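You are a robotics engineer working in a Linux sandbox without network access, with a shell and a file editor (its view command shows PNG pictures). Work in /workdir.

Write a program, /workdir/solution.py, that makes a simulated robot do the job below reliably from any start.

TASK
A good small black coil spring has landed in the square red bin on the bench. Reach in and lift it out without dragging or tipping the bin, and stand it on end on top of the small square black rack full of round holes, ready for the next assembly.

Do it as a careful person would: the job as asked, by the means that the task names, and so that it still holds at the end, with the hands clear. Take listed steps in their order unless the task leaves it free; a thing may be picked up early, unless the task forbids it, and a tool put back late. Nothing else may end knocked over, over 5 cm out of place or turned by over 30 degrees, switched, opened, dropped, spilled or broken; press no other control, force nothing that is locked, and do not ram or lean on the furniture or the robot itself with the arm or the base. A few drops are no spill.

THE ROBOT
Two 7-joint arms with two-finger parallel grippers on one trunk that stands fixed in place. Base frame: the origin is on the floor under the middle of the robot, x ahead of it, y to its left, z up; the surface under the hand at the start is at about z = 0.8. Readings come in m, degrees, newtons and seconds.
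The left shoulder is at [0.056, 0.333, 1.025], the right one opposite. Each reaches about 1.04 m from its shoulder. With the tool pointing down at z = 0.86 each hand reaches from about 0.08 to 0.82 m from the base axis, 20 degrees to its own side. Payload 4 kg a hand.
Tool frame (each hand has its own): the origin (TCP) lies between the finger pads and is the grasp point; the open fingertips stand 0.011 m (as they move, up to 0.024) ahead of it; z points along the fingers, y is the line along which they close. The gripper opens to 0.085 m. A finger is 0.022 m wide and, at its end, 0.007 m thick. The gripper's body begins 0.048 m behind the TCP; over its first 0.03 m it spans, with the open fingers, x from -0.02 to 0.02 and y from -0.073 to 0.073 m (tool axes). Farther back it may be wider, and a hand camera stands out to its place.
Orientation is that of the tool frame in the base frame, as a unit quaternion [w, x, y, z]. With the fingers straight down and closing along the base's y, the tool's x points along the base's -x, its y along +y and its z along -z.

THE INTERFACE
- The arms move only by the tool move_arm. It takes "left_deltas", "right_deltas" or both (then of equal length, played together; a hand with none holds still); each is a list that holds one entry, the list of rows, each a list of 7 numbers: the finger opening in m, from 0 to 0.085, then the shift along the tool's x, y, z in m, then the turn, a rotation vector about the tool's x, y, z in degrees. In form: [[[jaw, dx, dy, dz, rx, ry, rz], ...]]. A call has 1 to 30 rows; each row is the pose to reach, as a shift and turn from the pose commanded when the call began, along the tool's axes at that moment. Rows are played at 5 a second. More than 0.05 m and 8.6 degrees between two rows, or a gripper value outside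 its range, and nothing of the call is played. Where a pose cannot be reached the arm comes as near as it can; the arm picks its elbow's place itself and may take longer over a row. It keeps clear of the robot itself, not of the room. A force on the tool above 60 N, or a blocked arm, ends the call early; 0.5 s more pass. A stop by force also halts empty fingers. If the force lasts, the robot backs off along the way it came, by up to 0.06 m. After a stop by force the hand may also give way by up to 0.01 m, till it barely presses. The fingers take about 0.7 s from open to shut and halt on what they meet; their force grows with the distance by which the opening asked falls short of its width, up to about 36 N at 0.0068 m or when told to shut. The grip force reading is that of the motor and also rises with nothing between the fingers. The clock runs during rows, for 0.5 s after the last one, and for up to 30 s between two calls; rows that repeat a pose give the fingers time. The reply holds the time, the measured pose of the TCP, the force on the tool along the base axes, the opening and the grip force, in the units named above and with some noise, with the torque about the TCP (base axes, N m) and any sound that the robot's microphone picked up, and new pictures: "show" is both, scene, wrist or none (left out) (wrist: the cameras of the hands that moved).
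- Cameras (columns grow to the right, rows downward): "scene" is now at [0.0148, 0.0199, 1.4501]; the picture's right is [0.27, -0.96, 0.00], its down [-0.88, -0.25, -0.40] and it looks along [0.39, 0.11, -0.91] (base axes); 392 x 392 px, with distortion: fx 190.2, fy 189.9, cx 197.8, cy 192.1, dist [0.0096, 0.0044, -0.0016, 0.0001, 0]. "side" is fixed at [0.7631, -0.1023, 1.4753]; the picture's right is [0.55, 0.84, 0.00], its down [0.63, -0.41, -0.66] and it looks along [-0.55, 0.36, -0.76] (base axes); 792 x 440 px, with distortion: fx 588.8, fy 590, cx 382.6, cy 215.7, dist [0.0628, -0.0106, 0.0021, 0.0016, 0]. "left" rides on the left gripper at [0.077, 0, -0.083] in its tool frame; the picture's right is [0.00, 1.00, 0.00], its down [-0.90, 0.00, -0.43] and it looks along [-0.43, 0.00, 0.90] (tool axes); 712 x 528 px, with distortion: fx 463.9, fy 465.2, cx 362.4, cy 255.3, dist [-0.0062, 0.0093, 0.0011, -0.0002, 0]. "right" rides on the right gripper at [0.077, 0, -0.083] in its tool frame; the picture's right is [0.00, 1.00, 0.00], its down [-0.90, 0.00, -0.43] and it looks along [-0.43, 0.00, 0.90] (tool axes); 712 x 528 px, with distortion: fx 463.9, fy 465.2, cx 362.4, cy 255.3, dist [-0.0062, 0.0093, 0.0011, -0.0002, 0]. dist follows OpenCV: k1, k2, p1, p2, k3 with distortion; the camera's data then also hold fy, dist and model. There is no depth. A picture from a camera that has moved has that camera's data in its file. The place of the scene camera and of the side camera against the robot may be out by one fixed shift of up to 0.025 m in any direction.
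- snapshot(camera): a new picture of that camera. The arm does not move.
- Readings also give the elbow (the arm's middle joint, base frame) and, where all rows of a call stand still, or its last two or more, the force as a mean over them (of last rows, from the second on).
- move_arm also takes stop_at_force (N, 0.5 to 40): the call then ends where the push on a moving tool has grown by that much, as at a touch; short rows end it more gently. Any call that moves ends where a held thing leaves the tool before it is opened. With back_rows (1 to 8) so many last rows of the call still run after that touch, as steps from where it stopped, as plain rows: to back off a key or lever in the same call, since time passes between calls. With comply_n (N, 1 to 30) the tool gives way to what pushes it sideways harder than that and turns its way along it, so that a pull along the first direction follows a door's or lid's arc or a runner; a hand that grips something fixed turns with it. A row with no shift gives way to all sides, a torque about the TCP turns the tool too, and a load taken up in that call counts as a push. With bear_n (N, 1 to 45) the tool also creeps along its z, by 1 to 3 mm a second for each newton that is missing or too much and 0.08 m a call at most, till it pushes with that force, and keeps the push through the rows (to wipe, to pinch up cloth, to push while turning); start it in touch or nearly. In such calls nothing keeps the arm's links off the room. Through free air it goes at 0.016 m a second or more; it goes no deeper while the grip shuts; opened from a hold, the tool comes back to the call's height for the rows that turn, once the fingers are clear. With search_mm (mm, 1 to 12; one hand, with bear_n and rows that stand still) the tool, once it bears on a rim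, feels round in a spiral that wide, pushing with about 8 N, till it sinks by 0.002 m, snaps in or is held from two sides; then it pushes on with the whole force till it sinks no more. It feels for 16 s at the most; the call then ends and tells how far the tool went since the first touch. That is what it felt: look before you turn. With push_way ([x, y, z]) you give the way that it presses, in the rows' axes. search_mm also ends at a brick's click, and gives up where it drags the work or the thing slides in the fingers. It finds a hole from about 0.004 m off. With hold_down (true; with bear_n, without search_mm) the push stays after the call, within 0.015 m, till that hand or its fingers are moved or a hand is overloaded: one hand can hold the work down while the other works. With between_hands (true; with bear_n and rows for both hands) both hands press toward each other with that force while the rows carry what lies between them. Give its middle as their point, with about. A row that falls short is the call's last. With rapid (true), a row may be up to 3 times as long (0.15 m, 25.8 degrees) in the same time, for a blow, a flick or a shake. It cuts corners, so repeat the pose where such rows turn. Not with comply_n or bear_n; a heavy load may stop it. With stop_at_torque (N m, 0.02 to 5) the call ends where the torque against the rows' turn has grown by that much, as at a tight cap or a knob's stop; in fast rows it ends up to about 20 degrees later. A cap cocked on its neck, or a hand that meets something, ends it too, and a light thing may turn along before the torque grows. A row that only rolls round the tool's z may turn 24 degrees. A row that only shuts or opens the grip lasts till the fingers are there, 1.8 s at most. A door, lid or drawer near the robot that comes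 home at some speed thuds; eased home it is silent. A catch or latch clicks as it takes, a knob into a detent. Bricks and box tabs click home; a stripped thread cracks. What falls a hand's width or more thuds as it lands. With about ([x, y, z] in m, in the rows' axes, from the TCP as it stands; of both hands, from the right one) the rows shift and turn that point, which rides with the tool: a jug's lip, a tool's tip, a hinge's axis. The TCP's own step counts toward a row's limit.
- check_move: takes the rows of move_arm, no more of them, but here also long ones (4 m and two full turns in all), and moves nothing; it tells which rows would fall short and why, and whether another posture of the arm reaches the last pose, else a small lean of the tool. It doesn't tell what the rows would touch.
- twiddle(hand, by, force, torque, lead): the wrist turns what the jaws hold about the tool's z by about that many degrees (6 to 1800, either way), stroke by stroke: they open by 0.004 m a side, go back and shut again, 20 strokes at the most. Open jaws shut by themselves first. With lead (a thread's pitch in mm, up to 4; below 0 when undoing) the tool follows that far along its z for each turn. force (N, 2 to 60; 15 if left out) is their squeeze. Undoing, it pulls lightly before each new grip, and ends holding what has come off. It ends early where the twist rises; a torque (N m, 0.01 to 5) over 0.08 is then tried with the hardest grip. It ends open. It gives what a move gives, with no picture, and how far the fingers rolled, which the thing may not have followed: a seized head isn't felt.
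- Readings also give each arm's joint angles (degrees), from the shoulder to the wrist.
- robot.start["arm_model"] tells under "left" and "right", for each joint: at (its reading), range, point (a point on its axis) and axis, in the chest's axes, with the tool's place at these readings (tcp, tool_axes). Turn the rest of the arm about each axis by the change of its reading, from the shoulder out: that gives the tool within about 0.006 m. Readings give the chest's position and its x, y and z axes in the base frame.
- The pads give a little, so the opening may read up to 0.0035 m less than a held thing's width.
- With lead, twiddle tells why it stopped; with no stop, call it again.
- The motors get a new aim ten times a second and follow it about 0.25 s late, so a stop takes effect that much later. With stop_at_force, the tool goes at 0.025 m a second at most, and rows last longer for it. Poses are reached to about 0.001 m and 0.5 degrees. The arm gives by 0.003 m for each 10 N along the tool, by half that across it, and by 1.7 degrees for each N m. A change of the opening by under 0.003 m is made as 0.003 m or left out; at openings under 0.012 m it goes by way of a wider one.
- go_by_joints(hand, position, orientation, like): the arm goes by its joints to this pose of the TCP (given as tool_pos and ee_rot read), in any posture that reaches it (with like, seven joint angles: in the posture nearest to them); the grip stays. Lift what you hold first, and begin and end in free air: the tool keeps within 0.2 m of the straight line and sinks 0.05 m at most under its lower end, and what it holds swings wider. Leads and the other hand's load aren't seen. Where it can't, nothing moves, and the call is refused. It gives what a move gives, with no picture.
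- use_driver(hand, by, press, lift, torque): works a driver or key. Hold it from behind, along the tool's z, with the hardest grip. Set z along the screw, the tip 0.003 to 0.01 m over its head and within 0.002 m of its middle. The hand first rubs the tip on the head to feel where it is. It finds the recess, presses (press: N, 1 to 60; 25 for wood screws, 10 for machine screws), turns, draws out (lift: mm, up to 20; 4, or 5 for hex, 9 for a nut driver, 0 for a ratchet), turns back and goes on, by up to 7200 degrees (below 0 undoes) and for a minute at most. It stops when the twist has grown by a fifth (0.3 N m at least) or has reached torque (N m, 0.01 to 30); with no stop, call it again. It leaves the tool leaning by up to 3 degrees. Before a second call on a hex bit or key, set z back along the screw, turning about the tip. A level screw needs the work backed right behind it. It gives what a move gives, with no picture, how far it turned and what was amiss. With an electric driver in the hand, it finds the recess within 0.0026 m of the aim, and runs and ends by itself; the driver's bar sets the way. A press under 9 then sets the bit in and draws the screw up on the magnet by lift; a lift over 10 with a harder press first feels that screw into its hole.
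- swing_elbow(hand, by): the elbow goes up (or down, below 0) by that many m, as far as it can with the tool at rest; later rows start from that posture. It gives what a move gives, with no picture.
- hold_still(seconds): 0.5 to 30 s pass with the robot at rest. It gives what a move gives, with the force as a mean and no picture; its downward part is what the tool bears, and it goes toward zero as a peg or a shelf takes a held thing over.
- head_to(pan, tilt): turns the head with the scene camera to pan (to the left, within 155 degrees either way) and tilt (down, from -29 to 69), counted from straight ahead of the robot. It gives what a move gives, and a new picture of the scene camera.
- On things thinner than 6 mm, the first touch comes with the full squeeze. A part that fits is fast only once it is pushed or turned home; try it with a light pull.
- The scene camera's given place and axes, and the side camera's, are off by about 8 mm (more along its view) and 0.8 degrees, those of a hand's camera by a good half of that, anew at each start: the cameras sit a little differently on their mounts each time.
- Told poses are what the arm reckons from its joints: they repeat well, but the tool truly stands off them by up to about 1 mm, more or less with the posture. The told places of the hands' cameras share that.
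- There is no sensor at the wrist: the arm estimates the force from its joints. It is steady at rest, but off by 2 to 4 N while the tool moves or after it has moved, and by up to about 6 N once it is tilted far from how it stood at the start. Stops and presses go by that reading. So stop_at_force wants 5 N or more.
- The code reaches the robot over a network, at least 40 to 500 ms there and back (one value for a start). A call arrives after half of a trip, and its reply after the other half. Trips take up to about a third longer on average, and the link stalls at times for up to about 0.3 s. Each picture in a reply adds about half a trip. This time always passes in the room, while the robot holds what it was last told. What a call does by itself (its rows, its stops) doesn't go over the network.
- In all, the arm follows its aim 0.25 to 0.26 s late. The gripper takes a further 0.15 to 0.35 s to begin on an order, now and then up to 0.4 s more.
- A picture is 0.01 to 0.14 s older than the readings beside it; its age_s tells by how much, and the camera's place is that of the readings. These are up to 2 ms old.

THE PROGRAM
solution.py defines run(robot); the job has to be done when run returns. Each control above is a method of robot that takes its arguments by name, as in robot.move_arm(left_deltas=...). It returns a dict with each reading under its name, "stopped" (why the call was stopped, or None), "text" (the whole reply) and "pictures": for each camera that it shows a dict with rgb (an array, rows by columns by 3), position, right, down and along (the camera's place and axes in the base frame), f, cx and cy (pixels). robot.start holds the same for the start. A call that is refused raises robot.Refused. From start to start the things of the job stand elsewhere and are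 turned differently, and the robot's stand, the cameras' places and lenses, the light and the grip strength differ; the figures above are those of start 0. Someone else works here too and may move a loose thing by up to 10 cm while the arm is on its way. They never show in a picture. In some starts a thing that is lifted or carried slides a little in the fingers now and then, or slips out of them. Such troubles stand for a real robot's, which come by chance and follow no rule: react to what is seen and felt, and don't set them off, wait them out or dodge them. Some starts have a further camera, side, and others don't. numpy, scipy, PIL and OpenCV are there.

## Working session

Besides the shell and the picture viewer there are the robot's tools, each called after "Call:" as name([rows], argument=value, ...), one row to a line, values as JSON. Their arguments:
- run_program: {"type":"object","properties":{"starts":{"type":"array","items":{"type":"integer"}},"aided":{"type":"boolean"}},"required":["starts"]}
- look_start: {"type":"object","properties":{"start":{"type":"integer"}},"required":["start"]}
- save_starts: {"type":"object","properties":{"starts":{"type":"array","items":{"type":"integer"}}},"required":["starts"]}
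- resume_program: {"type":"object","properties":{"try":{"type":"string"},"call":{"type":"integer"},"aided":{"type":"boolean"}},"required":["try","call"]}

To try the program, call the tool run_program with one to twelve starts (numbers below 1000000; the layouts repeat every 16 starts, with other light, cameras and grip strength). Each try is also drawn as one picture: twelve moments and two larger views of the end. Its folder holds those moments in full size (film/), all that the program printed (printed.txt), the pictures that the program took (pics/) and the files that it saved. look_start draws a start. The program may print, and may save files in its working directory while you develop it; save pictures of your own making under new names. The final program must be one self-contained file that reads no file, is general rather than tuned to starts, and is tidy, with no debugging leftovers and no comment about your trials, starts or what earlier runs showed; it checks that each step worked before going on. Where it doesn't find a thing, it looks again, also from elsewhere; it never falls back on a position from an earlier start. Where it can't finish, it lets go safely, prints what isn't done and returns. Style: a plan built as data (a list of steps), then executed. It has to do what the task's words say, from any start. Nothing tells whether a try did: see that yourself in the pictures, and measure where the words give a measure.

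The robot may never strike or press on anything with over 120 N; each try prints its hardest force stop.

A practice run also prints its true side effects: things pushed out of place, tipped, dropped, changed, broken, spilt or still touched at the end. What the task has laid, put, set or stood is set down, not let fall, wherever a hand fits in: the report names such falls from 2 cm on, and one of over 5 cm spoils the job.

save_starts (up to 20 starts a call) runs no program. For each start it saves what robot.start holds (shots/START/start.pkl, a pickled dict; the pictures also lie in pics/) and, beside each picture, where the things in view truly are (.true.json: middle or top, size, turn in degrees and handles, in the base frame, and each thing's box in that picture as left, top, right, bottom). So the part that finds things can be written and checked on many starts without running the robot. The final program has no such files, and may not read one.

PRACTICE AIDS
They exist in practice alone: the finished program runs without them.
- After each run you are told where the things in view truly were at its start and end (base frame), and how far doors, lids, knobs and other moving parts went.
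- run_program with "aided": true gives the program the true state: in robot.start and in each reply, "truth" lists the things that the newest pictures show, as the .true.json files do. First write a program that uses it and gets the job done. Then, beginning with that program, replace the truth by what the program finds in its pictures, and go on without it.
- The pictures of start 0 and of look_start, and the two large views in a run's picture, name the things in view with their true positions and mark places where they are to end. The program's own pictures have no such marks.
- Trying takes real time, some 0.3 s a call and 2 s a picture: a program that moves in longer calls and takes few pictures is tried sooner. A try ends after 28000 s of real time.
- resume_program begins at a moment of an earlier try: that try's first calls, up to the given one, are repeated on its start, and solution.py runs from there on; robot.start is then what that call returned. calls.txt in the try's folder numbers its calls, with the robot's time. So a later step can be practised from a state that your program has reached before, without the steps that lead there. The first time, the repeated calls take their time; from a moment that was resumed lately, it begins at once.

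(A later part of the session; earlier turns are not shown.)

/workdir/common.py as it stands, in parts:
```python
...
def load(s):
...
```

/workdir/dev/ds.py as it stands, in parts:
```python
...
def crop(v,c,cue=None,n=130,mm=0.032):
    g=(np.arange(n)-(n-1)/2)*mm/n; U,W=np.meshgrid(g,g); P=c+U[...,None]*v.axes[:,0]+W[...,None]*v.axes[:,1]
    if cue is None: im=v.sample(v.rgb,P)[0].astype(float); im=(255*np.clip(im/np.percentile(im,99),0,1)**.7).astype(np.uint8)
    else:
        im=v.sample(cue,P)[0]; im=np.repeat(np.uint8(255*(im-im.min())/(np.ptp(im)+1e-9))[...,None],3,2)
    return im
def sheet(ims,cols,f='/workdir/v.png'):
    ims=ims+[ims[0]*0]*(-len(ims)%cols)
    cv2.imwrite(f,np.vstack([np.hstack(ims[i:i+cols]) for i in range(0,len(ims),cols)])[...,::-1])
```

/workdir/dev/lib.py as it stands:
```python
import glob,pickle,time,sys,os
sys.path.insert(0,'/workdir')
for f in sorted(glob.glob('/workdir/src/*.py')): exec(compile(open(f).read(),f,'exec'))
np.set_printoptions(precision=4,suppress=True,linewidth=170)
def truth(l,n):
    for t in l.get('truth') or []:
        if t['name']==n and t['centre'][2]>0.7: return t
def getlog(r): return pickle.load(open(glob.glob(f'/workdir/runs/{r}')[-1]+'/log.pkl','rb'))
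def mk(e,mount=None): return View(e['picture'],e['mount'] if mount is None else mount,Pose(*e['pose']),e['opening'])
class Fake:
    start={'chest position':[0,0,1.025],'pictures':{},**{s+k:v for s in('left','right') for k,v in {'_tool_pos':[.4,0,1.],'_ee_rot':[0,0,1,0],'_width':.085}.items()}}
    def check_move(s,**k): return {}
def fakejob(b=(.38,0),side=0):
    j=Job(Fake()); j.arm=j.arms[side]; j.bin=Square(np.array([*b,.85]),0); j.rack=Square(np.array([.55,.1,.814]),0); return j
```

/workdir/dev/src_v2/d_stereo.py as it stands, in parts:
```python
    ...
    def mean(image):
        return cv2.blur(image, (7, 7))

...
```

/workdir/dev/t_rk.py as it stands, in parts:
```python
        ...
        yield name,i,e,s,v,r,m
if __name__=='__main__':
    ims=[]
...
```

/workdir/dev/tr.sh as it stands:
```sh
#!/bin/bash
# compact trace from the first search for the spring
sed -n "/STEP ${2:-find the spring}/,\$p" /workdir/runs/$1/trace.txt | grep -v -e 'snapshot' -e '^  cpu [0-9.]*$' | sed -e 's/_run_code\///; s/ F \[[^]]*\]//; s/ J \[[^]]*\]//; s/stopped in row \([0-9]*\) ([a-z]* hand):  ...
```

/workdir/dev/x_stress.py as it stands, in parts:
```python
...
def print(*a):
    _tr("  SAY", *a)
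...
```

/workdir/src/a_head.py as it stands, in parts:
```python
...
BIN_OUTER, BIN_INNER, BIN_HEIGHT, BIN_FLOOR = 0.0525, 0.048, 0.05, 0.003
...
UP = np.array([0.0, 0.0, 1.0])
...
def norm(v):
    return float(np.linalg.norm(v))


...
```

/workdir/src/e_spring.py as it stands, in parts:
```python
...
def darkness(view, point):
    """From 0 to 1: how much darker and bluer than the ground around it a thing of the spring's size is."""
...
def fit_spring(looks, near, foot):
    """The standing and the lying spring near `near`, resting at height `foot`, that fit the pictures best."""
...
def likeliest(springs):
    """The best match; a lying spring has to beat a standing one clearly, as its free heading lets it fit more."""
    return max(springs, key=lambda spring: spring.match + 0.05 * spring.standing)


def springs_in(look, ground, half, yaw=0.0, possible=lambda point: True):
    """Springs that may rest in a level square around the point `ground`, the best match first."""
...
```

Call:
run_program(starts=[46,48,49,50,51,52,53,54,55], aided=true)

```text
start 46: the program ran to its end; ended at 109 s after 125 calls; force stops 0; side effects: none; picture: runs/021_start46/film.png
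truly, at the start (base frame, m): coil spring middle [0.287, 0.05, 0.808], turned -90.0 degrees; black pin rack middle [0.558, 0.174, 0.807], turned 17.0 degrees; reject bin middle [0.287, 0.05, 0.825], turned -90.0 degrees; cylinder housing middle [0.442, 0.325, 0.814], turned -90.0 degrees; housing tray middle [0.442, 0.365, 0.814], turned -90.0 degrees; cylinder housing middle [0.442, 0.405, 0.814], turned -90.0 degrees; roller bearing middle [0.572, 0.325, 0.813], turned -90.0 degrees; bearing tray middle [0.572, 0.365, 0.814], turned -90.0 degrees; housing cap middle [0.427, 0.475, 0.825], turned -90.0 degrees; roller bearing middle [0.572, 0.405, 0.813], turned -90.0 degrees; assembled cylinder middle [0.427, 0.475, 0.811], turned -90.0 degrees; index card middle [0.422, 0.11, 0.801], turned -90.0 degrees; workpiece pallet middle [0.532, -0.21, 0.823], turned -90.0 degrees; housing cap middle [0.432, 0.55, 0.825], turned -90.0 degrees; assembled cylinder middle [0.432, 0.55, 0.811], turned -90.0 degrees; passed tray middle [0.567, 0.55, 0.814], turned -90.0 degrees
truly, at the end (base frame, m): coil spring middle [0.558, 0.175, 0.819], turned -135.0 degrees; black pin rack middle [0.558, 0.174, 0.807], turned 17.0 degrees; reject bin middle [0.287, 0.05, 0.825], turned -90.0 degrees; roller bearing middle [0.572, 0.325, 0.813], turned -90.0 degrees; index card middle [0.422, 0.11, 0.801], turned -90.0 degrees; bearing tray middle [0.572, 0.365, 0.814], turned -90.0 degrees; cylinder housing middle [0.442, 0.325, 0.814], turned -90.0 degrees; roller bearing middle [0.572, 0.405, 0.813], turned -90.0 degrees; housing tray middle [0.442, 0.365, 0.814], turned -90.0 degrees; clear spring tube middle [0.777, 0.009, 0.94], turned -90.0 degrees; cylinder housing middle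 [0.442, 0.405, 0.814], turned -90.0 degrees; housing cap middle [0.427, 0.475, 0.825], turned -90.0 degrees; cylinder housing middle [0.698, -0.144, 0.825], turned -90.0 degrees; assembled cylinder middle [0.427, 0.475, 0.811], turned -90.0 degrees; magazine pusher middle [0.747, -0.147, 0.825], slid to -0.0 (shut 0.0, open 0.052); workpiece pallet middle [0.532, -0.21, 0.823], turned -90.0 degrees
truly, parts that move: left cupboard door turns from 0 (shut) to 110 (open) degrees: 0 at the start, 0 to 0 on the way, 0 at the end; right cupboard door turns from 0 (shut) to 110 (open) degrees: 0 at the start, 0 to 0 on the way, 0 at the end; magazine pusher slides from 0 (shut) to 52 (open) mm: -0 at the start, -0 to -0 on the way, -0 at the end
The spring stands on the rack.

start 48: the program ran to its end; ended at 99 s after 48 calls; force stops 0; side effects: none; picture: runs/021_start48/film.png
truly, at the start (base frame, m): coil spring middle [0.38, 0.013, 0.808], turned -90.0 degrees; black pin rack middle [0.489, 0.194, 0.807], turned 88.0 degrees; reject bin middle [0.38, 0.013, 0.825], turned -90.0 degrees; housing cap middle [0.52, 0.438, 0.825], turned -90.0 degrees; cylinder housing middle [0.535, 0.368, 0.814], turned -90.0 degrees; housing tray middle [0.535, 0.328, 0.814], turned -90.0 degrees; assembled cylinder middle [0.52, 0.438, 0.811], turned -90.0 degrees; cylinder housing middle [0.535, 0.288, 0.814], turned -90.0 degrees; housing cap middle [0.525, 0.513, 0.825], turned -90.0 degrees; assembled cylinder middle [0.525, 0.513, 0.811], turned -90.0 degrees; roller bearing middle [0.665, 0.368, 0.813], turned -90.0 degrees; bearing tray middle [0.665, 0.328, 0.814], turned -90.0 degrees; workpiece pallet middle [0.532, -0.21, 0.823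], turned -90.0 degrees; roller bearing middle [0.665, 0.288, 0.813], turned -90.0 degrees; passed tray middle [0.66, 0.513, 0.814], turned -90.0 degrees; index card middle [0.515, 0.073, 0.801], turned -90.0 degrees
truly, at the end (base frame, m): coil spring middle [0.489, 0.194, 0.819], turned -45.0 degrees; black pin rack middle [0.489, 0.194, 0.807], turned 88.0 degrees; reject bin middle [0.38, 0.013, 0.825], turned -90.0 degrees; cylinder housing middle [0.535, 0.288, 0.814], turned -90.0 degrees; index card middle [0.515, 0.073, 0.801], turned -90.0 degrees; housing tray middle [0.535, 0.328, 0.814], turned -90.0 degrees; cylinder housing middle [0.535, 0.368, 0.814], turned -90.0 degrees; roller bearing middle [0.665, 0.288, 0.813], turned -90.0 degrees; bearing tray middle [0.665, 0.328, 0.814], turned -90.0 degrees; roller bearing middle [0.665, 0.368, 0.813], turned -90.0 degrees; housing cap middle [0.52, 0.438, 0.825], turned -90.0 degrees; assembled cylinder middle [0.52, 0.438, 0.811], turned -90.0 degrees; clear spring tube middle [0.777, 0.009, 0.94], turned -90.0 degrees; housing cap middle [0.525, 0.513, 0.825], turned -90.0 degrees; assembled cylinder middle [0.525, 0.513, 0.811], turned -90.0 degrees; passed tray middle [0.66, 0.513, 0.814], turned -90.0 degrees
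truly, parts that move: arm home button slides from 0 (shut) to 3 (open) mm: -0 at the start, -0 to -0 on the way, -0 at the end; magazine pusher slides from 0 (shut) to 52 (open) mm: -0 at the start, -0 to -0 on the way, -0 at the end; right cupboard door turns from 0 (shut) to 110 (open) degrees: 0 at the start, 0 to 0 on the way, 0 at the end
The spring stands on the rack.

start 49: the program ran to its end; ended at 83 s after 47 calls; force stops 0; side effects: none; picture: runs/021_start49/film.png
truly, at the start (base frame, m): coil spring middle [0.307, 0.0, 0.808], turned -90.0 degrees; black pin rack middle [0.529, 0.046, 0.807], turned -170.0 degrees; reject bin middle [0.307, 0.0, 0.825], turned -90.0 degrees; workpiece pallet middle [0.532, -0.26, 0.823], turned -90.0 degrees; cylinder housing middle [0.698, -0.194, 0.825], turned -90.0 degrees; cylinder housing middle [0.462, 0.275, 0.814], turned -90.0 degrees; index card middle [0.442, 0.06, 0.801], turned -90.0 degrees; housing tray middle [0.462, 0.315, 0.814], turned -90.0 degrees; magazine pusher middle [0.747, -0.197, 0.825], slid to -0.0 (shut 0.0, open 0.052); cylinder housing middle [0.462, 0.355, 0.814], turned -90.0 degrees; roller bearing middle [0.592, 0.275, 0.813], turned -90.0 degrees; clear spring tube middle [0.777, -0.041, 0.94], turned -90.0 degrees; bearing tray middle [0.592, 0.315, 0.814], turned -90.0 degrees; housing cap middle [0.447, 0.425, 0.825], turned -90.0 degrees; roller bearing middle [0.592, 0.355, 0.813], turned -90.0 degrees; assembled cylinder middle [0.447, 0.425, 0.811], turned -90.0 degrees
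truly, at the end (base frame, m): coil spring middle [0.529, 0.046, 0.819], turned -45.0 degrees; black pin rack middle [0.529, 0.046, 0.807], turned -170.0 degrees; reject bin middle [0.307, 0.0, 0.825], turned -90.0 degrees; index card middle [0.442, 0.06, 0.801], turned -90.0 degrees; clear spring tube middle [0.777, -0.041, 0.94], turned -90.0 degrees; roller bearing middle [0.592, 0.275, 0.813], turned -90.0 degrees; cylinder housing middle [0.462, 0.275, 0.814], turned -90.0 degrees; bearing tray middle [0.592, 0.315, 0.814], turned -90.0 degrees; cylinder housing middle [0.698, -0.194, 0.825], turned -90.0 degrees; housing tray middle [0.462, 0.315, 0.814], turned -90.0 degrees; workpiece pallet middle [0.532, -0.26, 0.823], turned -90.0 degrees; magazine pusher middle [0.747, -0.197, 0.825], slid to -0.0 (shut 0.0, open 0.052); roller bearing middle [0.592, 0.355, 0.813], turned -90.0 degrees; cylinder housing middle [0.462, 0.355, 0.814], turned -90.0 degrees; short air hose middle [0.873, 0.192, 0.852]; housing cap middle [0.447, 0.425, 0.825], turned -90.0 degrees
truly, parts that move: magazine pusher slides from 0 (shut) to 52 (open) mm: -0 at the start, -0 to -0 on the way, -0 at the end; left cupboard door turns from 0 (shut) to 110 (open) degrees: 0 at the start, 0 to 0 on the way, 0 at the end; right cupboard door turns from 0 (shut) to 110 (open) degrees: 0 at the start, 0 to 0 on the way, 0 at the end
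The spring stands on the rack.

start 50: the program ran to its end; ended at 82 s after 44 calls; force stops 0; side effects: none; picture: runs/021_start50/film.png
truly, at the start (base frame, m): coil spring middle [0.308, -0.05, 0.808], turned -90.0 degrees; black pin rack middle [0.475, -0.11, 0.807], turned 49.0 degrees; reject bin middle [0.308, -0.05, 0.825], turned -90.0 degrees; index card middle [0.443, 0.01, 0.801], turned -90.0 degrees; cylinder housing middle [0.463, 0.225, 0.814], turned -90.0 degrees; workpiece pallet middle [0.532, -0.31, 0.823], turned -90.0 degrees; housing tray middle [0.463, 0.265, 0.814], turned -90.0 degrees; roller bearing middle [0.593, 0.225, 0.813], turned -90.0 degrees; cylinder housing middle [0.463, 0.305, 0.814], turned -90.0 degrees; bearing tray middle [0.593, 0.265, 0.814], turned -90.0 degrees; roller bearing middle [0.593, 0.305, 0.813], turned -90.0 degrees; housing cap middle [0.448, 0.375, 0.825], turned -90.0 degrees; assembled cylinder middle [0.448, 0.375, 0.811], turned -90.0 degrees; clear spring tube middle [0.777, -0.091, 0.94], turned -90.0 degrees; cylinder housing middle [0.698, -0.244, 0.825], turned -90.0 degrees
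truly, at the end (base frame, m): coil spring middle [0.475, -0.112, 0.819], turned -89.0 degrees; black pin rack middle [0.475, -0.11, 0.807], turned 49.0 degrees; reject bin middle [0.308, -0.05, 0.825], turned -90.0 degrees; index card middle [0.443, 0.01, 0.801], turned -90.0 degrees; workpiece pallet middle [0.532, -0.31, 0.823], turned -90.0 degrees; cylinder housing middle [0.698, -0.244, 0.825], turned -90.0 degrees; clear spring tube middle [0.777, -0.091, 0.94], turned -90.0 degrees; magazine pusher middle [0.747, -0.247, 0.825], slid to -0.0 (shut 0.0, open 0.052); housing cap middle [0.448, 0.375, 0.825], turned -90.0 degrees; housing cap middle [0.453, 0.45, 0.825], turned -90.0 degrees; assembled cylinder middle [0.448, 0.375, 0.811], turned -90.0 degrees; cylinder housing middle [0.463, 0.305, 0.814], turned -90.0 degrees; assembled cylinder middle [0.453, 0.45, 0.811], turned -90.0 degrees; housing tray middle [0.463, 0.265, 0.814], turned -90.0 degrees; cylinder housing middle [0.463, 0.225, 0.814], turned -90.0 degrees; roller bearing middle [0.593, 0.225, 0.813], turned -90.0 degrees
truly, parts that move: magazine pusher slides from 0 (shut) to 52 (open) mm: -0 at the start, -0 to -0 on the way, -0 at the end
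The spring stands on the rack.

start 51: the program ran to its end; ended at 93 s after 50 calls; force stops 0; side effects: none; picture: runs/021_start51/film.png
truly, at the start (base frame, m): coil spring middle [0.365, -0.05, 0.808], turned -90.0 degrees; black pin rack middle [0.692, 0.016, 0.807], turned -17.0 degrees; reject bin middle [0.365, -0.05, 0.825], turned -90.0 degrees; workpiece pallet middle [0.582, -0.31, 0.823], turned -90.0 degrees; cylinder housing middle [0.52, 0.225, 0.814], turned -90.0 degrees; housing tray middle [0.52, 0.265, 0.814], turned -90.0 degrees; index card middle [0.5, 0.01, 0.801], turned -90.0 degrees; cylinder housing middle [0.52, 0.305, 0.814], turned -90.0 degrees; cylinder housing middle [0.748, -0.244, 0.825], turned -90.0 degrees; housing cap middle [0.505, 0.375, 0.825], turned -90.0 degrees; clear spring tube middle [0.827, -0.091, 0.94], turned -90.0 degrees; assembled cylinder middle [0.505, 0.375, 0.811], turned -90.0 degrees; roller bearing middle [0.65, 0.225, 0.813], turned -90.0 degrees; magazine pusher middle [0.797, -0.247, 0.825], slid to -0.0 (shut 0.0, open 0.052); bearing tray middle [0.65, 0.265, 0.814], turned -90.0 degrees; roller bearing middle [0.65, 0.305, 0.813], turned -90.0 degrees
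truly, at the end (base frame, m): coil spring middle [0.693, 0.015, 0.819], turned -60.0 degrees; black pin rack middle [0.692, 0.016, 0.807], turned -17.0 degrees; reject bin middle [0.365, -0.05, 0.825], turned -90.0 degrees; clear spring tube middle [0.827, -0.091, 0.94], turned -90.0 degrees; index card middle [0.5, 0.01, 0.801], turned -90.0 degrees; roller bearing middle [0.65, 0.225, 0.813], turned -90.0 degrees; bearing tray middle [0.65, 0.265, 0.814], turned -90.0 degrees; cylinder housing middle [0.52, 0.225, 0.814], turned -90.0 degrees; cylinder housing middle [0.748, -0.244, 0.825], turned -90.0 degrees; short air hose middle [0.923, 0.142, 0.852]; magazine pusher middle [0.797, -0.247, 0.825], slid to -0.0 (shut 0.0, open 0.052); roller bearing middle [0.65, 0.305, 0.813], turned -90.0 degrees; housing tray middle [0.52, 0.265, 0.814], turned -90.0 degrees; long air hose middle [0.966, 0.151, 0.852]; thin air hose middle [0.97, 0.137, 0.842]; cylinder housing middle [0.52, 0.305, 0.814], turned -90.0 degrees
truly, parts that move: magazine pusher slides from 0 (shut) to 52 (open) mm: -0 at the start, -0 to -0 on the way, -0 at the end; left cupboard door turns from 0 (shut) to 110 (open) degrees: 0 at the start, 0 to 0 on the way, 0 at the end; right cupboard door turns from 0 (shut) to 110 (open) degrees: 0 at the start, 0 to 0 on the way, 0 at the end
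The spring stands on the rack.

start 52: the program ran to its end; ended at 166 s after 80 calls; force stops 0; side effects: none; picture: runs/021_start52/film.png
truly, at the start (base frame, m): coil spring middle [0.313, -0.05, 0.808], turned -90.0 degrees; black pin rack middle [0.556, 0.066, 0.807], turned -108.0 degrees; reject bin middle [0.313, -0.05, 0.825], turned -90.0 degrees; cylinder housing middle [0.468, 0.225, 0.814], turned -90.0 degrees; housing tray middle [0.468, 0.265, 0.814], turned -90.0 degrees; cylinder housing middle [0.468, 0.305, 0.814], turned -90.0 degrees; roller bearing middle [0.598, 0.225, 0.813], turned -90.0 degrees; bearing tray middle [0.598, 0.265, 0.814], turned -90.0 degrees; roller bearing middle [0.598, 0.305, 0.813], turned -90.0 degrees; housing cap middle [0.453, 0.375, 0.825], turned -90.0 degrees; assembled cylinder middle [0.453, 0.375, 0.811], turned -90.0 degrees; housing cap middle [0.458, 0.45, 0.825], turned -90.0 degrees; assembled cylinder middle [0.458, 0.45, 0.811], turned -90.0 degrees; index card middle [0.448, 0.01, 0.801], turned -90.0 degrees; passed tray middle [0.593, 0.45, 0.814], turned -90.0 degrees; workpiece pallet middle [0.532, -0.31, 0.823], turned -90.0 degrees
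truly, at the end (base frame, m): coil spring middle [0.556, 0.066, 0.819], turned -176.0 degrees; black pin rack middle [0.556, 0.066, 0.807], turned -108.0 degrees; reject bin middle [0.315, -0.05, 0.825], turned -90.0 degrees; index card middle [0.448, 0.01, 0.801], turned -90.0 degrees; roller bearing middle [0.598, 0.225, 0.813], turned -90.0 degrees; cylinder housing middle [0.468, 0.225, 0.814], turned -90.0 degrees; bearing tray middle [0.598, 0.265, 0.814], turned -90.0 degrees; housing tray middle [0.468, 0.265, 0.814], turned -90.0 degrees; clear spring tube middle [0.777, -0.091, 0.94], turned -90.0 degrees; roller bearing middle [0.598, 0.305, 0.813], turned -90.0 degrees; cylinder housing middle [0.468, 0.305, 0.814], turned -90.0 degrees; housing cap middle [0.453, 0.375, 0.825], turned -90.0 degrees; cylinder housing middle [0.698, -0.244, 0.825], turned -90.0 degrees; assembled cylinder middle [0.453, 0.375, 0.811], turned -90.0 degrees; workpiece pallet middle [0.532, -0.31, 0.823], turned -90.0 degrees; magazine pusher middle [0.747, -0.247, 0.825], slid to -0.0 (shut 0.0, open 0.052)
truly, parts that move: left cupboard door turns from 0 (shut) to 110 (open) degrees: 0 at the start, 0 to 0 on the way, 0 at the end; right cupboard door turns from 0 (shut) to 110 (open) degrees: 0 at the start, 0 to 0 on the way, 0 at the end; magazine pusher slides from 0 (shut) to 52 (open) mm: -0 at the start, -0 to -0 on the way, -0 at the end
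Could not reach for the spring: the spring is no longer where it was seen.
The spring stands on the rack.

start 53: the program ran to its end; ended at 1283 s after 724 calls; force stops 0; side effects: none; picture: runs/021_start53/film.png
truly, at the start (base frame, m): coil spring middle [0.271, -0.05, 0.808], turned -90.0 degrees; black pin rack middle [0.399, -0.129, 0.807], turned -1.0 degrees; reject bin middle [0.271, -0.05, 0.825], turned -90.0 degrees; workpiece pallet middle [0.532, -0.31, 0.823], turned -90.0 degrees; index card middle [0.406, 0.01, 0.801], turned -90.0 degrees; cylinder housing middle [0.426, 0.225, 0.814], turned -90.0 degrees; cylinder housing middle [0.698, -0.244, 0.825], turned -90.0 degrees; housing tray middle [0.426, 0.265, 0.814], turned -90.0 degrees; roller bearing middle [0.556, 0.225, 0.813], turned -90.0 degrees; magazine pusher middle [0.747, -0.247, 0.825], slid to -0.0 (shut 0.0, open 0.052); cylinder housing middle [0.426, 0.305, 0.814], turned -90.0 degrees; bearing tray middle [0.556, 0.265, 0.814], turned -90.0 degrees; roller bearing middle [0.556, 0.305, 0.813], turned -90.0 degrees
truly, at the end (base frame, m): coil spring middle [0.398, -0.13, 0.819], turned -89.0 degrees; black pin rack middle [0.399, -0.129, 0.807], turned -1.0 degrees; reject bin middle [0.273, -0.048, 0.825], turned -90.0 degrees; index card middle [0.406, 0.01, 0.801], turned -90.0 degrees; workpiece pallet middle [0.532, -0.31, 0.823], turned -90.0 degrees; housing cap middle [0.411, 0.375, 0.825], turned -90.0 degrees; housing cap middle [0.416, 0.45, 0.825], turned -90.0 degrees; assembled cylinder middle [0.411, 0.375, 0.811], turned -90.0 degrees; cylinder housing middle [0.426, 0.305, 0.814], turned -90.0 degrees; assembled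 cylinder middle [0.416, 0.45, 0.811], turned -90.0 degrees; housing tray middle [0.426, 0.265, 0.814], turned -90.0 degrees; cylinder housing middle [0.426, 0.225, 0.814], turned -90.0 degrees; clear spring tube middle [0.777, -0.091, 0.94], turned -90.0 degrees; cylinder housing middle [0.416, 0.525, 0.812], turned -90.0 degrees; roller bearing middle [0.556, 0.305, 0.813], turned -90.0 degrees; passed tray middle [0.551, 0.45, 0.814], turned -90.0 degrees
truly, parts that move: magazine pusher slides from 0 (shut) to 52 (open) mm: -0 at the start, -0 to -0 on the way, -0 at the end
Could not reach for the spring: the fingers met something on the way in.
Could not carry the spring to the rack: the spring has slipped out of the fingers.
Could not find the spring: the spring is not in sight.
Could not find the spring: the spring is not in sight.
Could not choose a grip: the spring is not in sight.
Could not find the spring: the spring is not in sight.
The spring stands on the rack.

start 54: the program ran to its end; ended at 79 s after 47 calls; force stops 0; side effects: none; picture: runs/021_start54/film.png
truly, at the start (base frame, m): coil spring middle [0.39, 0.05, 0.808], turned -90.0 degrees; black pin rack middle [0.508, -0.056, 0.807], turned -74.0 degrees; reject bin middle [0.39, 0.05, 0.825], turned -90.0 degrees; index card middle [0.525, 0.11, 0.801], turned -90.0 degrees; workpiece pallet middle [0.582, -0.21, 0.823], turned -90.0 degrees; cylinder housing middle [0.545, 0.325, 0.814], turned -90.0 degrees; housing tray middle [0.545, 0.365, 0.814], turned -90.0 degrees; cylinder housing middle [0.545, 0.405, 0.814], turned -90.0 degrees; roller bearing middle [0.675, 0.325, 0.813], turned -90.0 degrees; bearing tray middle [0.675, 0.365,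 0.814], turned -90.0 degrees; housing cap middle [0.53, 0.475, 0.825], turned -90.0 degrees
truly, at the end (base frame, m): coil spring middle [0.508, -0.056, 0.819], turned -135.0 degrees; black pin rack middle [0.507, -0.056, 0.807], turned -74.0 degrees; reject bin middle [0.39, 0.05, 0.825], turned -90.0 degrees; workpiece pallet middle [0.582, -0.21, 0.823], turned -90.0 degrees; index card middle [0.525, 0.11, 0.801], turned -90.0 degrees; cylinder housing middle [0.748, -0.144, 0.825], turned -90.0 degrees; magazine pusher middle [0.797, -0.147, 0.825], slid to -0.0 (shut 0.0, open 0.052); clear spring tube middle [0.827, 0.009, 0.94], turned -90.0 degrees; housing cap middle [0.53, 0.475, 0.825], turned -90.0 degrees; cylinder housing middle [0.545, 0.325, 0.814], turned -90.0 degrees; cylinder housing middle [0.545, 0.405, 0.814], turned -90.0 degrees; housing tray middle [0.545, 0.365, 0.814], turned -90.0 degrees; assembled cylinder middle [0.53, 0.475, 0.811], turned -90.0 degrees; housing cap middle [0.535, 0.55, 0.825], turned -90.0 degrees; assembled cylinder middle [0.535, 0.55, 0.811], turned -90.0 degrees; roller bearing middle [0.675, 0.325, 0.813], turned -90.0 degrees
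truly, parts that move: left cupboard door turns from 0 (shut) to 110 (open) degrees: 0 at the start, 0 to 0 on the way, 0 at the end; magazine pusher slides from 0 (shut) to 52 (open) mm: -0 at the start, -0 to -0 on the way, -0 at the end
The spring stands on the rack.

start 55: the program ran to its end; ended at 86 s after 46 calls; force stops 0; side effects: none; picture: runs/021_start55/film.png
truly, at the start (base frame, m): coil spring middle [0.349, 0.05, 0.808], turned -90.0 degrees; black pin rack middle [0.418, 0.208, 0.807], turned 177.0 degrees; reject bin middle [0.349, 0.05, 0.825], turned -90.0 degrees; cylinder housing middle [0.504, 0.325, 0.814], turned -90.0 degrees; housing tray middle [0.504, 0.365, 0.814], turned -90.0 degrees; cylinder housing middle [0.504, 0.405, 0.814], turned -90.0 degrees; housing cap middle [0.489, 0.475, 0.825], turned -90.0 degrees; index card middle [0.484, 0.11, 0.801], turned -90.0 degrees; assembled cylinder middle [0.489, 0.475, 0.811], turned -90.0 degrees; workpiece pallet middle [0.532, -0.21, 0.823], turned -90.0 degrees; roller bearing middle [0.634, 0.325, 0.813], turned -90.0 degrees; housing cap middle [0.494, 0.55, 0.825], turned -90.0 degrees; bearing tray middle [0.634, 0.365, 0.814], turned -90.0 degrees; roller bearing middle [0.634, 0.405, 0.813], turned -90.0 degrees; assembled cylinder middle [0.494, 0.55, 0.811], turned -90.0 degrees; clear spring tube middle [0.777, 0.009, 0.94], turned -90.0 degrees
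truly, at the end (base frame, m): coil spring middle [0.417, 0.209, 0.819], turned -90.0 degrees; black pin rack middle [0.418, 0.208, 0.807], turned 177.0 degrees; reject bin middle [0.349, 0.05, 0.825], turned -90.0 degrees; index card middle [0.484, 0.11, 0.801], turned -90.0 degrees; cylinder housing middle [0.504, 0.325, 0.814], turned -90.0 degrees; housing tray middle [0.504, 0.365, 0.814], turned -90.0 degrees; cylinder housing middle [0.504, 0.405, 0.814], turned -90.0 degrees; bearing tray middle [0.634, 0.365, 0.814], turned -90.0 degrees; housing cap middle [0.489, 0.475, 0.825], turned -90.0 degrees; assembled cylinder middle [0.489, 0.475, 0.811], turned -90.0 degrees; roller bearing middle [0.634, 0.405, 0.813], turned -90.0 degrees; housing cap middle [0.494, 0.55, 0.825], turned -90.0 degrees; assembled cylinder middle [0.494, 0.55, 0.811], turned -90.0 degrees; workpiece pallet middle [0.532, -0.21, 0.823], turned -90.0 degrees; clear spring tube middle [0.777, 0.009, 0.94], turned -90.0 degrees; passed tray middle [0.629, 0.55, 0.814], turned -90.0 degrees
truly, parts that move: magazine pusher slides from 0 (shut) to 52 (open) mm: -0 at the start, -0 to -0 on the way, -0 at the end; left cupboard door turns from 0 (shut) to 110 (open) degrees: 0 at the start, 0 to 0 on the way, 0 at the end
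The spring stands on the rack.
```

```bash
cd /workdir; dev/tr.sh 021_start53 "find the spring" 2000 | grep -v -e 'travel/move' -e 'check ' -e 'back_out' | awk '!/fit [123] /{print;next} { split($0,a,"[ \\[\\]]+"); print }' | grep -v -E 'fit [23] .* S0\.[0-3][0-9] L0\.([0-3][0-9]|4[0-5])@' | cut -c1-130 | head -110; grep ' J ' runs/021_start46/trace.txt | sed 's/ w .* J / J /; s/ F .*//; s/_run_code\///' | cut -c1-150 | sed -n '2,16p'
```

```text
STEP find the spring
 fit 1 [ 0.2712 -0.05 0.808 ] S0.96 L0.65@-0
 cpu 0.6 [ 0.2701 -0.0499 0.85 ] 0.0
STEP choose a grip
STEP reach for the spring
 reach_for_spring/grip right t 56.6 [0.2938, -0.0499, 0.9188] [ 0. -19. -0.] w 0.0304 
 fit 1 [ 0.2706 -0.0502 0.808 ] S0.93 L0.85@-6
 reach_for_spring/move right t 62.2 [0.2714, -0.0491, 0.8355] [ 0. -0. 0.] w 0.0304 STOP14 the force on the tool 
 TRUE coil spring [0.257, -0.077, 0.808] -90.0 2
 SETBACK the fingers met something on the way in
 cpu 0.2 [ 0.2712 -0.05 0.8284] [0. 0. 0.]
STEP find the spring
 find_spring/grip right t 67.0 [0.2711, -0.0489, 0.888] [ 0. -0. 0.] w 0.0848 
 fit 1 [ 0.2573 -0.0772 0.808 ] S0.88 L0.77@103
 cpu 0.6 [ 0.2701 -0.05 0.85 ] 0.5
STEP choose a grip
STEP reach for the spring
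 reach_for_spring/grip right t 73.3 [0.292, -0.0504, 0.9198] [ 0. -19. -0.] w 0.0296 
 fit 1 [ 0.2569 -0.0761 0.808 ] S0.93 L0.81@73
 reach_for_spring/move right t 81.6 [0.2592, -0.0743, 0.831] [-90. -0. 6.] w 0.0296 
 fit 1 [ 0.257 -0.0764 0.808 ] S0.67 L0.69@144
 cpu 0.4 [ 0.2597 -0.0741 0.8307] [-89.5103 0. 6. ]
STEP grip the spring
 grip_spring/grip right t 84.2 [0.2596, -0.074, 0.8307] [-90. -0. 6.] w 0.0148 
STEP lift the spring out
 lift_spring/move right t 86.8 [0.2662, -0.0742, 0.8903] [-90. -0. 6.] w 0.0148 
 TRUE coil spring [0.264, -0.077, 0.868] -90.0 0
STEP carry the spring to the rack
 TRUE coil spring [0.231, -0.087, 0.811] 49.0 99
 SETBACK the spring has slipped out of the fingers
 cpu 0.1 [ 0.3958 -0.1286 0.8418] [0. 0. 0.] [ 0.399 -0.1286 0.814 ]
STEP find the spring
 find_spring/grip right t 92.0 [0.3029, -0.0897, 0.8935] [-64. 0. 4.] w 0.0853 
 TRUE coil spring [0.233, -0.088, 0.81] 52.0 90
 fit 1 [ 0.2277 -0.092 0.8102] S0.53 L0.63@-4
 fit 1 [ 0.3275 -0.0952 0.8072] S0.50 L0.64@92
 fit 1 [ 0.3278 -0.0955 0.8072] S0.52 L0.63@-89
 fit 1 [ 0.217 -0.1678 0.8072] S0.36 L0.63@-158
 SETBACK the spring is not in sight
 cpu 16.4 [ 0.2701 -0.0496 0.85 ] 0.0
STEP find the spring
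 fit 1 [ 0.2275 -0.0914 0.8102] S0.55 L0.65@177
 fit 3 [ 0.2287 -0.0915 0.8102] S0.39 L0.46@79
 fit 1 [ 0.3275 -0.0954 0.8072] S0.50 L0.62@-90
 fit 1 [ 0.2173 -0.1676 0.8072] S0.36 L0.64@-156
 fit 1 [ 0.5386 -0.2201 0.8072] S0.45 L0.62@92
 SETBACK the spring is not in sight
 cpu 15.3 [ 0.2701 -0.0493 0.85 ] 0.0
STEP find the spring
 fit 3 [ 0.233 -0.0861 0.8102] S0.48 L0.62@-132
 fit 1 [ 0.3269 -0.0958 0.8072] S0.46 L0.62@90
 cpu 15.2 [ 0.2697 -0.0496 0.85 ] 0.0
STEP choose a grip
 choose_grip/nudge_spring/grip right t 698.2 [0.4636, 0.0668, 0.9619] [ -0. -14. -0.] w 0.0 
 nudge_spring/touch_down/move right t 704.3 [0.2403, -0.0775, 0.8508] [48. -0. 0.] w 0.0 
 nudge_spring/touch_down/move right t 708.4 [0.2414, -0.0771, 0.8401] [48. -0. 0.] w 0.0 STOP17 the force on the tool 
 choose_grip/nudge_spring/move right t 710.8 [0.2486, -0.0685, 0.8372] [48. -0. 0.] w 0.0 
 TRUE coil spring [0.235, -0.085, 0.81] 52.0 90
 choose_grip/nudge_spring/move right t 712.6 [0.249, -0.0688, 0.843] [48. -0. 0.] w 0.0 
 choose_grip/find_spring/grip right t 717.5 [0.2483, -0.0691, 0.8892] [48. 0. -0.] w 0.0853 
 fit 1 [ 0.2352 -0.0837 0.8102] S0.50 L0.65@40
 fit 3 [ 0.2354 -0.0841 0.8102] S0.57 L0.73@147
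 choose_grip/nudge_spring/grip right t 734.2 [0.2382, -0.084, 0.8968] [180. -1. 0.] w 0.0 
 nudge_spring/touch_down/move right t 747.5 [0.244, -0.0802, 0.8512] [69. 0. -0.] w 0.0 
 nudge_spring/touch_down/move right t 751.6 [0.2441, -0.08, 0.8403] [69. 0. -0.] w 0.0 STOP17 the force on the tool 
 choose_grip/nudge_spring/move right t 754.0 [0.2555, -0.0843, 0.8371] [69. 0. -0.] w 0.0 
 TRUE coil spring [0.236, -0.087, 0.808] 135.0 0
 choose_grip/nudge_spring/move right t 755.8 [0.2555, -0.0845, 0.8426] [69. 0. 0.] w 0.0 
 choose_grip/find_spring/grip right t 760.7 [0.2553, -0.0845, 0.8893] [69. -0. 0.] w 0.0853 
 fit 1 [ 0.3266 -0.0976 0.8072] S0.54 L0.62@88
 SETBACK the spring is not in sight
STEP find the spring
 fit 1 [ 0.2178 -0.1642 0.8072] S0.37 L0.63@-156
 SETBACK the spring is not in sight
 cpu 11.3 [ 0.2694 -0.0507 0.85 ] 0.0
STEP find the spring
 fit 1 [ 0.2371 -0.0856 0.8102] S0.47 L0.72@51
 fit 3 [ 0.2364 -0.0859 0.808 ] S0.69 L0.66@52
 cpu 1.1 [ 0.2692 -0.0506 0.85 ] 0.4
STEP choose a grip
 choose_grip/nudge_spring/grip right t 1087.4 [0.2397, -0.0857, 0.8966] [180. -0. -0.] w 0.0 
 nudge_spring/touch_down/move right t 1094.7 [0.2367, -0.0839, 0.8468] [-90. -0. 0.] w 0.0 
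 nudge_spring/touch_down/move right t 1098.8 [0.2371, -0.0836, 0.8368] [-89. 0. 0.] w 0.0 STOP17 the force on the tool 
 choose_grip/nudge_spring/move right t 1101.0 [0.2373, -0.0698, 0.8368] [-89. 0. 0.] w 0.0 
 TRUE coil spring [0.236, -0.078, 0.808] 135.0 0
 choose_grip/nudge_spring/move right t 1102.9 [0.2376, -0.0695, 0.842] [-89. 0. 0.] w 0.0 
 choose_grip/find_spring/grip right t 1107.5 [0.2374, -0.07, 0.8893] [-89. 0. 0.] w 0.0853 
 fit 1 [ 0.2363 -0.0778 0.8102] S0.68 L0.76@95
 fit 3 [ 0.2363 -0.0771 0.808 ] S0.76 L0.67@50
 choose_grip/nudge_spring/grip right t 1128.7 [0.2396, -0.0776, 0.8962] [180. -0. -0.] w 0.0 
 nudge_spring/touch_down/move right t 1133.2 [0.2379, -0.077, 0.847] [180. 0. 0.] w 0.0 
 nudge_spring/touch_down/move right t 1136.9 [0.2379, -0.0765, 0.837] [-180. 0. -0.] w 0.0 STOP15 the force on the tool 
 choose_grip/nudge_spring/move right t 1139.1 [0.2516, -0.077, 0.8369] [-180. 0. -0.] w 0.0 
 TRUE coil spring [0.246, -0.078, 0.808] 135.0 0
 choose_grip/nudge_spring/move right t 1140.9 [0.2517, -0.0765, 0.8417] [-180. 0. -0.] w 0.0 
 choose_grip/find_spring/grip right t 1145.8 [0.2519, -0.0768, 0.8897] [-180. 0. -0.] w 0.0853 
 fit 1 [ 0.2465 -0.0781 0.808 ] S0.77 L0.75@70
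 fit 3 [ 0.2463 -0.0777 0.808 ] S0.79 L0.67@60
 choose_grip/nudge_spring/grip right t 1168.8 [0.2497, -0.0783, 0.8941] [180. -0. 0.] w 0.0 
 nudge_spring/touch_down/move right t 1176.3 [0.2464, -0.078, 0.8471] [-90. 0. 0.] w 0.0 
 nudge_spring/touch_down/move right t 1180.3 [0.2466, -0.0779, 0.8368] [-90. 0. 0.] w 0.0 STOP17 the force on the tool 
 choose_grip/nudge_spring/move right t 1182.7 [0.2459, -0.0631, 0.8368] [-90. -0. 0.] w 0.0 
 TRUE coil spring [0.246, -0.069, 0.808] 136.0 0
 TRUE reject bin [0.271, -0.048, 0.825] -90.0 0
 choose_grip/nudge_spring/move right t 1184.5 [0.2464, -0.0627, 0.8424] [-90. -0. 0.] w 0.0 
 choose_grip/find_spring/grip right t 1190.7 [0.246, -0.0627, 0.8887] [-90. -0. 0.] w 0.0853 
 fit 1 [ 0.2459 -0.0688 0.808 ] S0.80 L0.75@-110
 fit 3 [ 0.2457 -0.0683 0.808 ] S0.80 L0.67@56
 choose_grip/nudge_spring/grip right t 1210.0 [0.2489, -0.069, 0.8942] [-180. -1. -0.] w 0.0 
 nudge_spring/touch_down/move right t 1221.0 [0.2458, -0.0679, 0.8467] [0. 0. 0.] w 0.0 
    sight_rack/work_with/move left t 6.4 [0.4525, 0.3007, 1.1299] [ 0. -0. -0.] J [130, -35, 84, 80, 36, 102, 140]
    look_at/travel/move left t 8.5 [0.4796, 0.1836, 1.078] [0. 7. 0.] J [148, -34, 93, 87, 40, 86, 126]
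    look_at/travel/move left t 11.7 [0.4324, 0.2409, 1.0822] [-27.  11.  -0.] J [126, -39, 69, 100, 42, 86, 149]
    look_at/travel/move left t 13.7 [0.4347, 0.2075, 1.0798] [-14.   9.  -0.] J [134, -34, 78, 97, 39, 84, 136]
    look_at/travel/move left t 15.7 [0.4377, 0.179, 1.0776] [-0.  7. -0.] J [143, -30, 88, 94, 36, 84, 123]
    look_at/travel/move left t 17.5 [0.4394, 0.1565, 1.0772] [11.  7. -0.] J [150, -27, 96, 91, 34, 84, 113]
    look_at/travel/move left t 19.6 [0.435, 0.1272, 1.0815] [24. 10.  0.] J [160, -25, 103, 89, 34, 84, 97]
    look_at/travel/move left t 21.8 [0.4817, 0.1716, 1.0929] [ 6. -3. -0.] J [158, -38, 100, 74, 35, 98, 124]
    look_at/travel/move left t 24.0 [0.389, 0.1983, 1.0728] [-7. 17. -0.] J [118, -26, 63, 110, 38, 73, 123]
    look_at/travel/move left t 40.7 [0.3306, 0.0554, 0.9193] [ -0. -20.   0.] J [175, -47, 111, 97, 27, 76, 110]
    look_at/travel/move left t 42.3 [0.3087, 0.0521, 0.9196] [  0. -19.  -0.] J [175, -46, 110, 100, 27, 74, 108]
    reach_for_spring/grip left t 62.0 [0.3087, 0.0521, 0.9195] [  0. -19.  -0.] J [175, -46, 110, 100, 27, 74, 108]
    reach_for_spring/travel/move left t 64.7 [0.29, 0.0539, 0.8892] [45. -8.  0.] J [175, -32, 117, 118, 27, 48, 62]
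    reach_for_spring/move left t 68.7 [0.2854, 0.0482, 0.8301] [45. -8. -0.] J [175, -52, 106, 122, 56, 53, 34]
    grip_spring/grip left t 71.5 [0.2852, 0.048, 0.8299] [45. -8. -0.] J [176, -52, 106, 122, 56, 53, 34]
```

```bash
cd /workdir/dev; python - <<'EOF'
import pickle,numpy as np
for n in range(36):
    s=pickle.load(open(f'/workdir/shots/{n}/start.pkl','rb')); a,b=s['left_joint angles'],s['right_joint angles']
    if a[1]<0 or b[1]<0 or abs(a[0])>90 or abs(b[0])>90 or a[5]<0 or b[5]<0: print(n,a,b)
EOF
cat > t_53.py <<'EOF'
from ds import *
L=pickle.load(open('/workdir/runs/021_start53/log.pkl','rb'))
ims=[]
for i,e in enumerate(L['log']):
    if 'look_into_bin' not in e['tag']: continue
    v=mk(e); t=truth(e,'coil spring'); fl=np.array([.27,-.05,.803])
    cue=darkness(v,fl); found=springs_in((v,cue),fl,BIN_INNER-.004,0)
    print(i,t and (t['centre'],t['tilt']),[(s.centre[:2].round(3).tolist(),round(s.match,2)) for s in found], t and round(likeliest(fit_spring([(v,cue)],np.array(t['centre']),.803)).match,2))
    if len(ims)<12 and i>11:
        ims+=[crop(v,fl+UP*.01,n=300,mm=.14),crop(v,fl+UP*.01,cue,n=300,mm=.14)]
sheet(ims,4)
EOF
python t_53.py
```

```text
8 ([0.271, -0.05, 0.808], 0) [([0.271, -0.05], np.float64(0.96)), ([0.23, -0.092], np.float64(0.55)), ([0.296, -0.016], np.float64(0.54)), ([0.317, -0.093], np.float64(0.47))] 0.96
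10 ([0.257, -0.077, 0.808], 0) [([0.257, -0.077], np.float64(0.88)), ([0.228, -0.008], np.float64(0.56)), ([0.229, -0.092], np.float64(0.53)), ([0.313, -0.006], np.float64(0.43))] 0.88
13 ([0.233, -0.088, 0.81], 90) [([0.228, -0.092], np.float64(0.63)), ([0.229, -0.007], np.float64(0.51)), ([0.23, -0.085], np.float64(0.48)), ([0.313, -0.006], np.float64(0.46))] 0.55
56 ([0.233, -0.088, 0.81], 90) [([0.228, -0.091], np.float64(0.65)), ([0.228, -0.009], np.float64(0.5)), ([0.314, -0.093], np.float64(0.47)), ([0.296, -0.017], np.float64(0.45))] 0.56
95 ([0.233, -0.088, 0.81], 90) [([0.227, -0.091], np.float64(0.61)), ([0.23, -0.086], np.float64(0.51)), ([0.297, -0.017], np.float64(0.5)), ([0.313, -0.006], np.float64(0.44))] 0.51
136 ([0.235, -0.085, 0.81], 90) [([0.228, -0.009], np.float64(0.52)), ([0.315, -0.094], np.float64(0.5)), ([0.296, -0.017], np.float64(0.5)), ([0.311, -0.006], np.float64(0.42))] 0.65
139 ([0.236, -0.087, 0.808], 0) [([0.227, -0.008], np.float64(0.56)), ([0.228, -0.093], np.float64(0.53)), ([0.315, -0.006], np.float64(0.46)), ([0.308, -0.094], np.float64(0.42))] 0.72
171 ([0.236, -0.087, 0.808], 0) [([0.228, -0.093], np.float64(0.52)), ([0.297, -0.018], np.float64(0.5)), ([0.315, -0.093], np.float64(0.49)), ([0.228, -0.008], np.float64(0.48))] 0.71
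203 ([0.236, -0.087, 0.808], 0) [([0.237, -0.086], np.float64(0.72)), ([0.227, -0.009], np.float64(0.54)), ([0.228, -0.092], np.float64(0.48)), ([0.314, -0.093], np.float64(0.47))] 0.72
206 ([0.236, -0.078, 0.808], 0) [([0.236, -0.078], np.float64(0.76)), ([0.313, -0.093], np.float64(0.53)), ([0.298, -0.016], np.float64(0.51)), ([0.227, -0.008], np.float64(0.5))] 0.76
209 ([0.246, -0.078, 0.808], 0) [([0.247, -0.078], np.float64(0.77)), ([0.315, -0.091], np.float64(0.52)), ([0.23, -0.007], np.float64(0.51)), ([0.229, -0.051], np.float64(0.49))] 0.77
212 ([0.246, -0.069, 0.808], 0) [([0.246, -0.069], np.float64(0.8)), ([0.23, -0.089], np.float64(0.53)), ([0.299, -0.016], np.float64(0.46)), ([0.229, -0.005], np.float64(0.46))] 0.8
215 ([0.252, -0.069, 0.808], 0) [([0.252, -0.069], np.float64(0.87)), ([0.232, -0.09], np.float64(0.56)), ([0.232, -0.017], np.float64(0.49)), ([0.231, -0.006], np.float64(0.47))] 0.87
```

View /workdir/v.png

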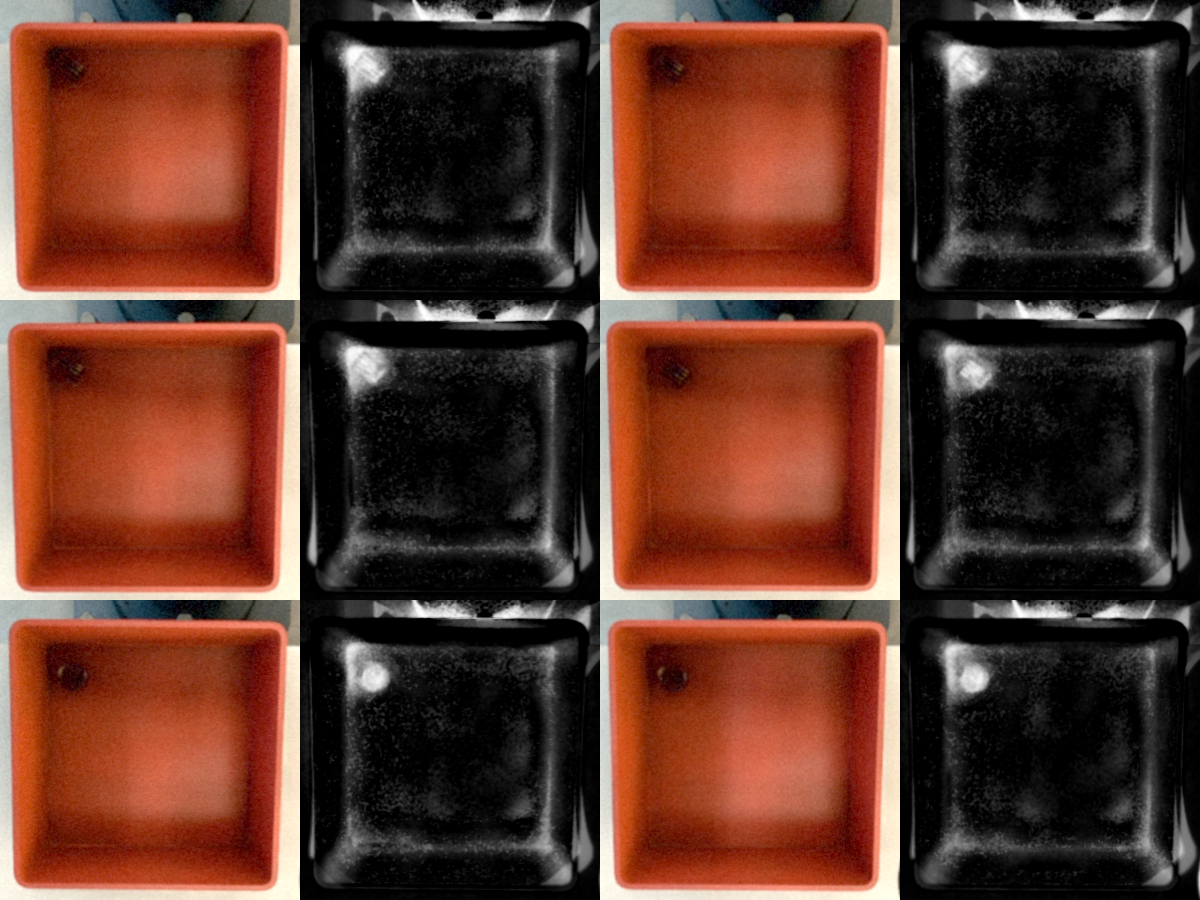

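```bash
cd /workdir/dev; cat > t_bin.py <<'EOF'
from ds import *
from multiprocessing import Pool
import itertools
def load():
    out=[]
    for d in sorted(glob.glob('/workdir/runs/0*/log.pkl')):
        try: L=pickle.load(open(d,'rb'))
        except Exception: continue
        seen=set()
        for i,e in enumerate(L['log']):
            if 'look_into_bin' not in e.get('tag','') or e['mount'] is None: continue
            b=truth(e,'reject bin'); t=truth(e,'coil spring')
            if not b: continue
            fl=np.array([*b['centre'][:2],.803]); inb=t and np.abs(np.array(t['centre'])-fl)[:2].max()<.048 and t['centre'][2]<.82
            key=(tuple(t['centre']),t['tilt']) if inb else None
            if key in seen: continue
            seen.add(key); out.append((d.split('/')[-2],i,e,fl,t if inb else None))
    return out
if not os.path.exists('/tmp/bincases.pkl') or len(sys.argv)>1: pickle.dump(load(),open('/tmp/bincases.pkl','wb'))
CASES=pickle.load(open('/tmp/bincases.pkl','rb'))
def one(k):
    name,i,e,fl,t=CASES[k]; v=mk(e); t0=time.process_time(); cue=darkness(v,fl); found=IN_BIN((v,cue),fl)
    return name,i,t and (np.array(t['centre'])-fl)[:2]*1e3,t and t['tilt'],[(norm((s.centre-t['centre'])[:2])*1e3 if t else 99,s.match,s.standing) for s in found],time.process_time()-t0
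IN_BIN=lambda look,fl: springs_in(look,fl,BIN_INNER-.004,0)
def report():
    with Pool(8) as p: R=p.map(one,range(len(CASES)))
    tr,fa=[],[]
    for name,i,o,tl,f,dt in R:
        fa+=[m for d,m,s in f if d>9]
        if o is None: continue
        good=f and f[0][0]<3.0
        if good: tr.append(f[0][1])
        if not good or f[0][1]<.62: print(name,i,o.round(),tl,[(round(d,1),round(m,2),'LS'[int(s)]) for d,m,s in f[:3]])
    print(len(R),'cases',sum(r[2] is not None for r in R),'with spring; true',np.percentile(tr,[0,5,50]).round(2),'false',np.percentile(fa,[50,90,99,100]).round(2),'time',np.mean([r[5] for r in R]))
if __name__=='__main__': report()
EOF
nproc; OMP_NUM_THREADS=1 python t_bin.py new
```

```text
2Traceback (most recent call last):
  File "/workdir/dev/t_bin.py", line 19, in <module>
    if not os.path.exists('/tmp/bincases.pkl') or len(sys.argv)>1: pickle.dump(load(),open('/tmp/bincases.pkl','wb'))
                                                                               ~~~~^^
  File "/workdir/dev/t_bin.py", line 10, in load
    for i,e in enumerate(L['log']):
                         ~^^^^^^^
TypeError: list indices must be integers or slices, not str
```

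```bash
cd /workdir/dev; sed -i "s/        seen=set()/        seen=set()\n        if not isinstance(L,dict): continue/; s/Pool(8)/Pool(2)/" t_bin.py; time OMP_NUM_THREADS=1 python t_bin.py new
```

```text
010_start21 26 [10. 39.] 90 [(3.3, np.float64(0.75), 'L'), (53.4, np.float64(0.57), 'L'), (95.7, np.float64(0.57), 'L')]
021_start53 13 [-38. -38.] 90 [(6.6, np.float64(0.63), 'L'), (81.5, np.float64(0.51), 'L'), (84.5, np.float64(0.49), 'L')]
021_start53 136 [-35. -34.] 90 [(9.7, np.float64(0.53), 'S'), (75.9, np.float64(0.52), 'L'), (80.9, np.float64(0.5), 'L')]
137 cases 132 with spring; true [0.72 0.78 0.9 ] false [0.52 0.58 0.62 0.67] time 0.5080567589854016
real	0m39.967s
user	1m10.785s
sys	0m2.244s
```

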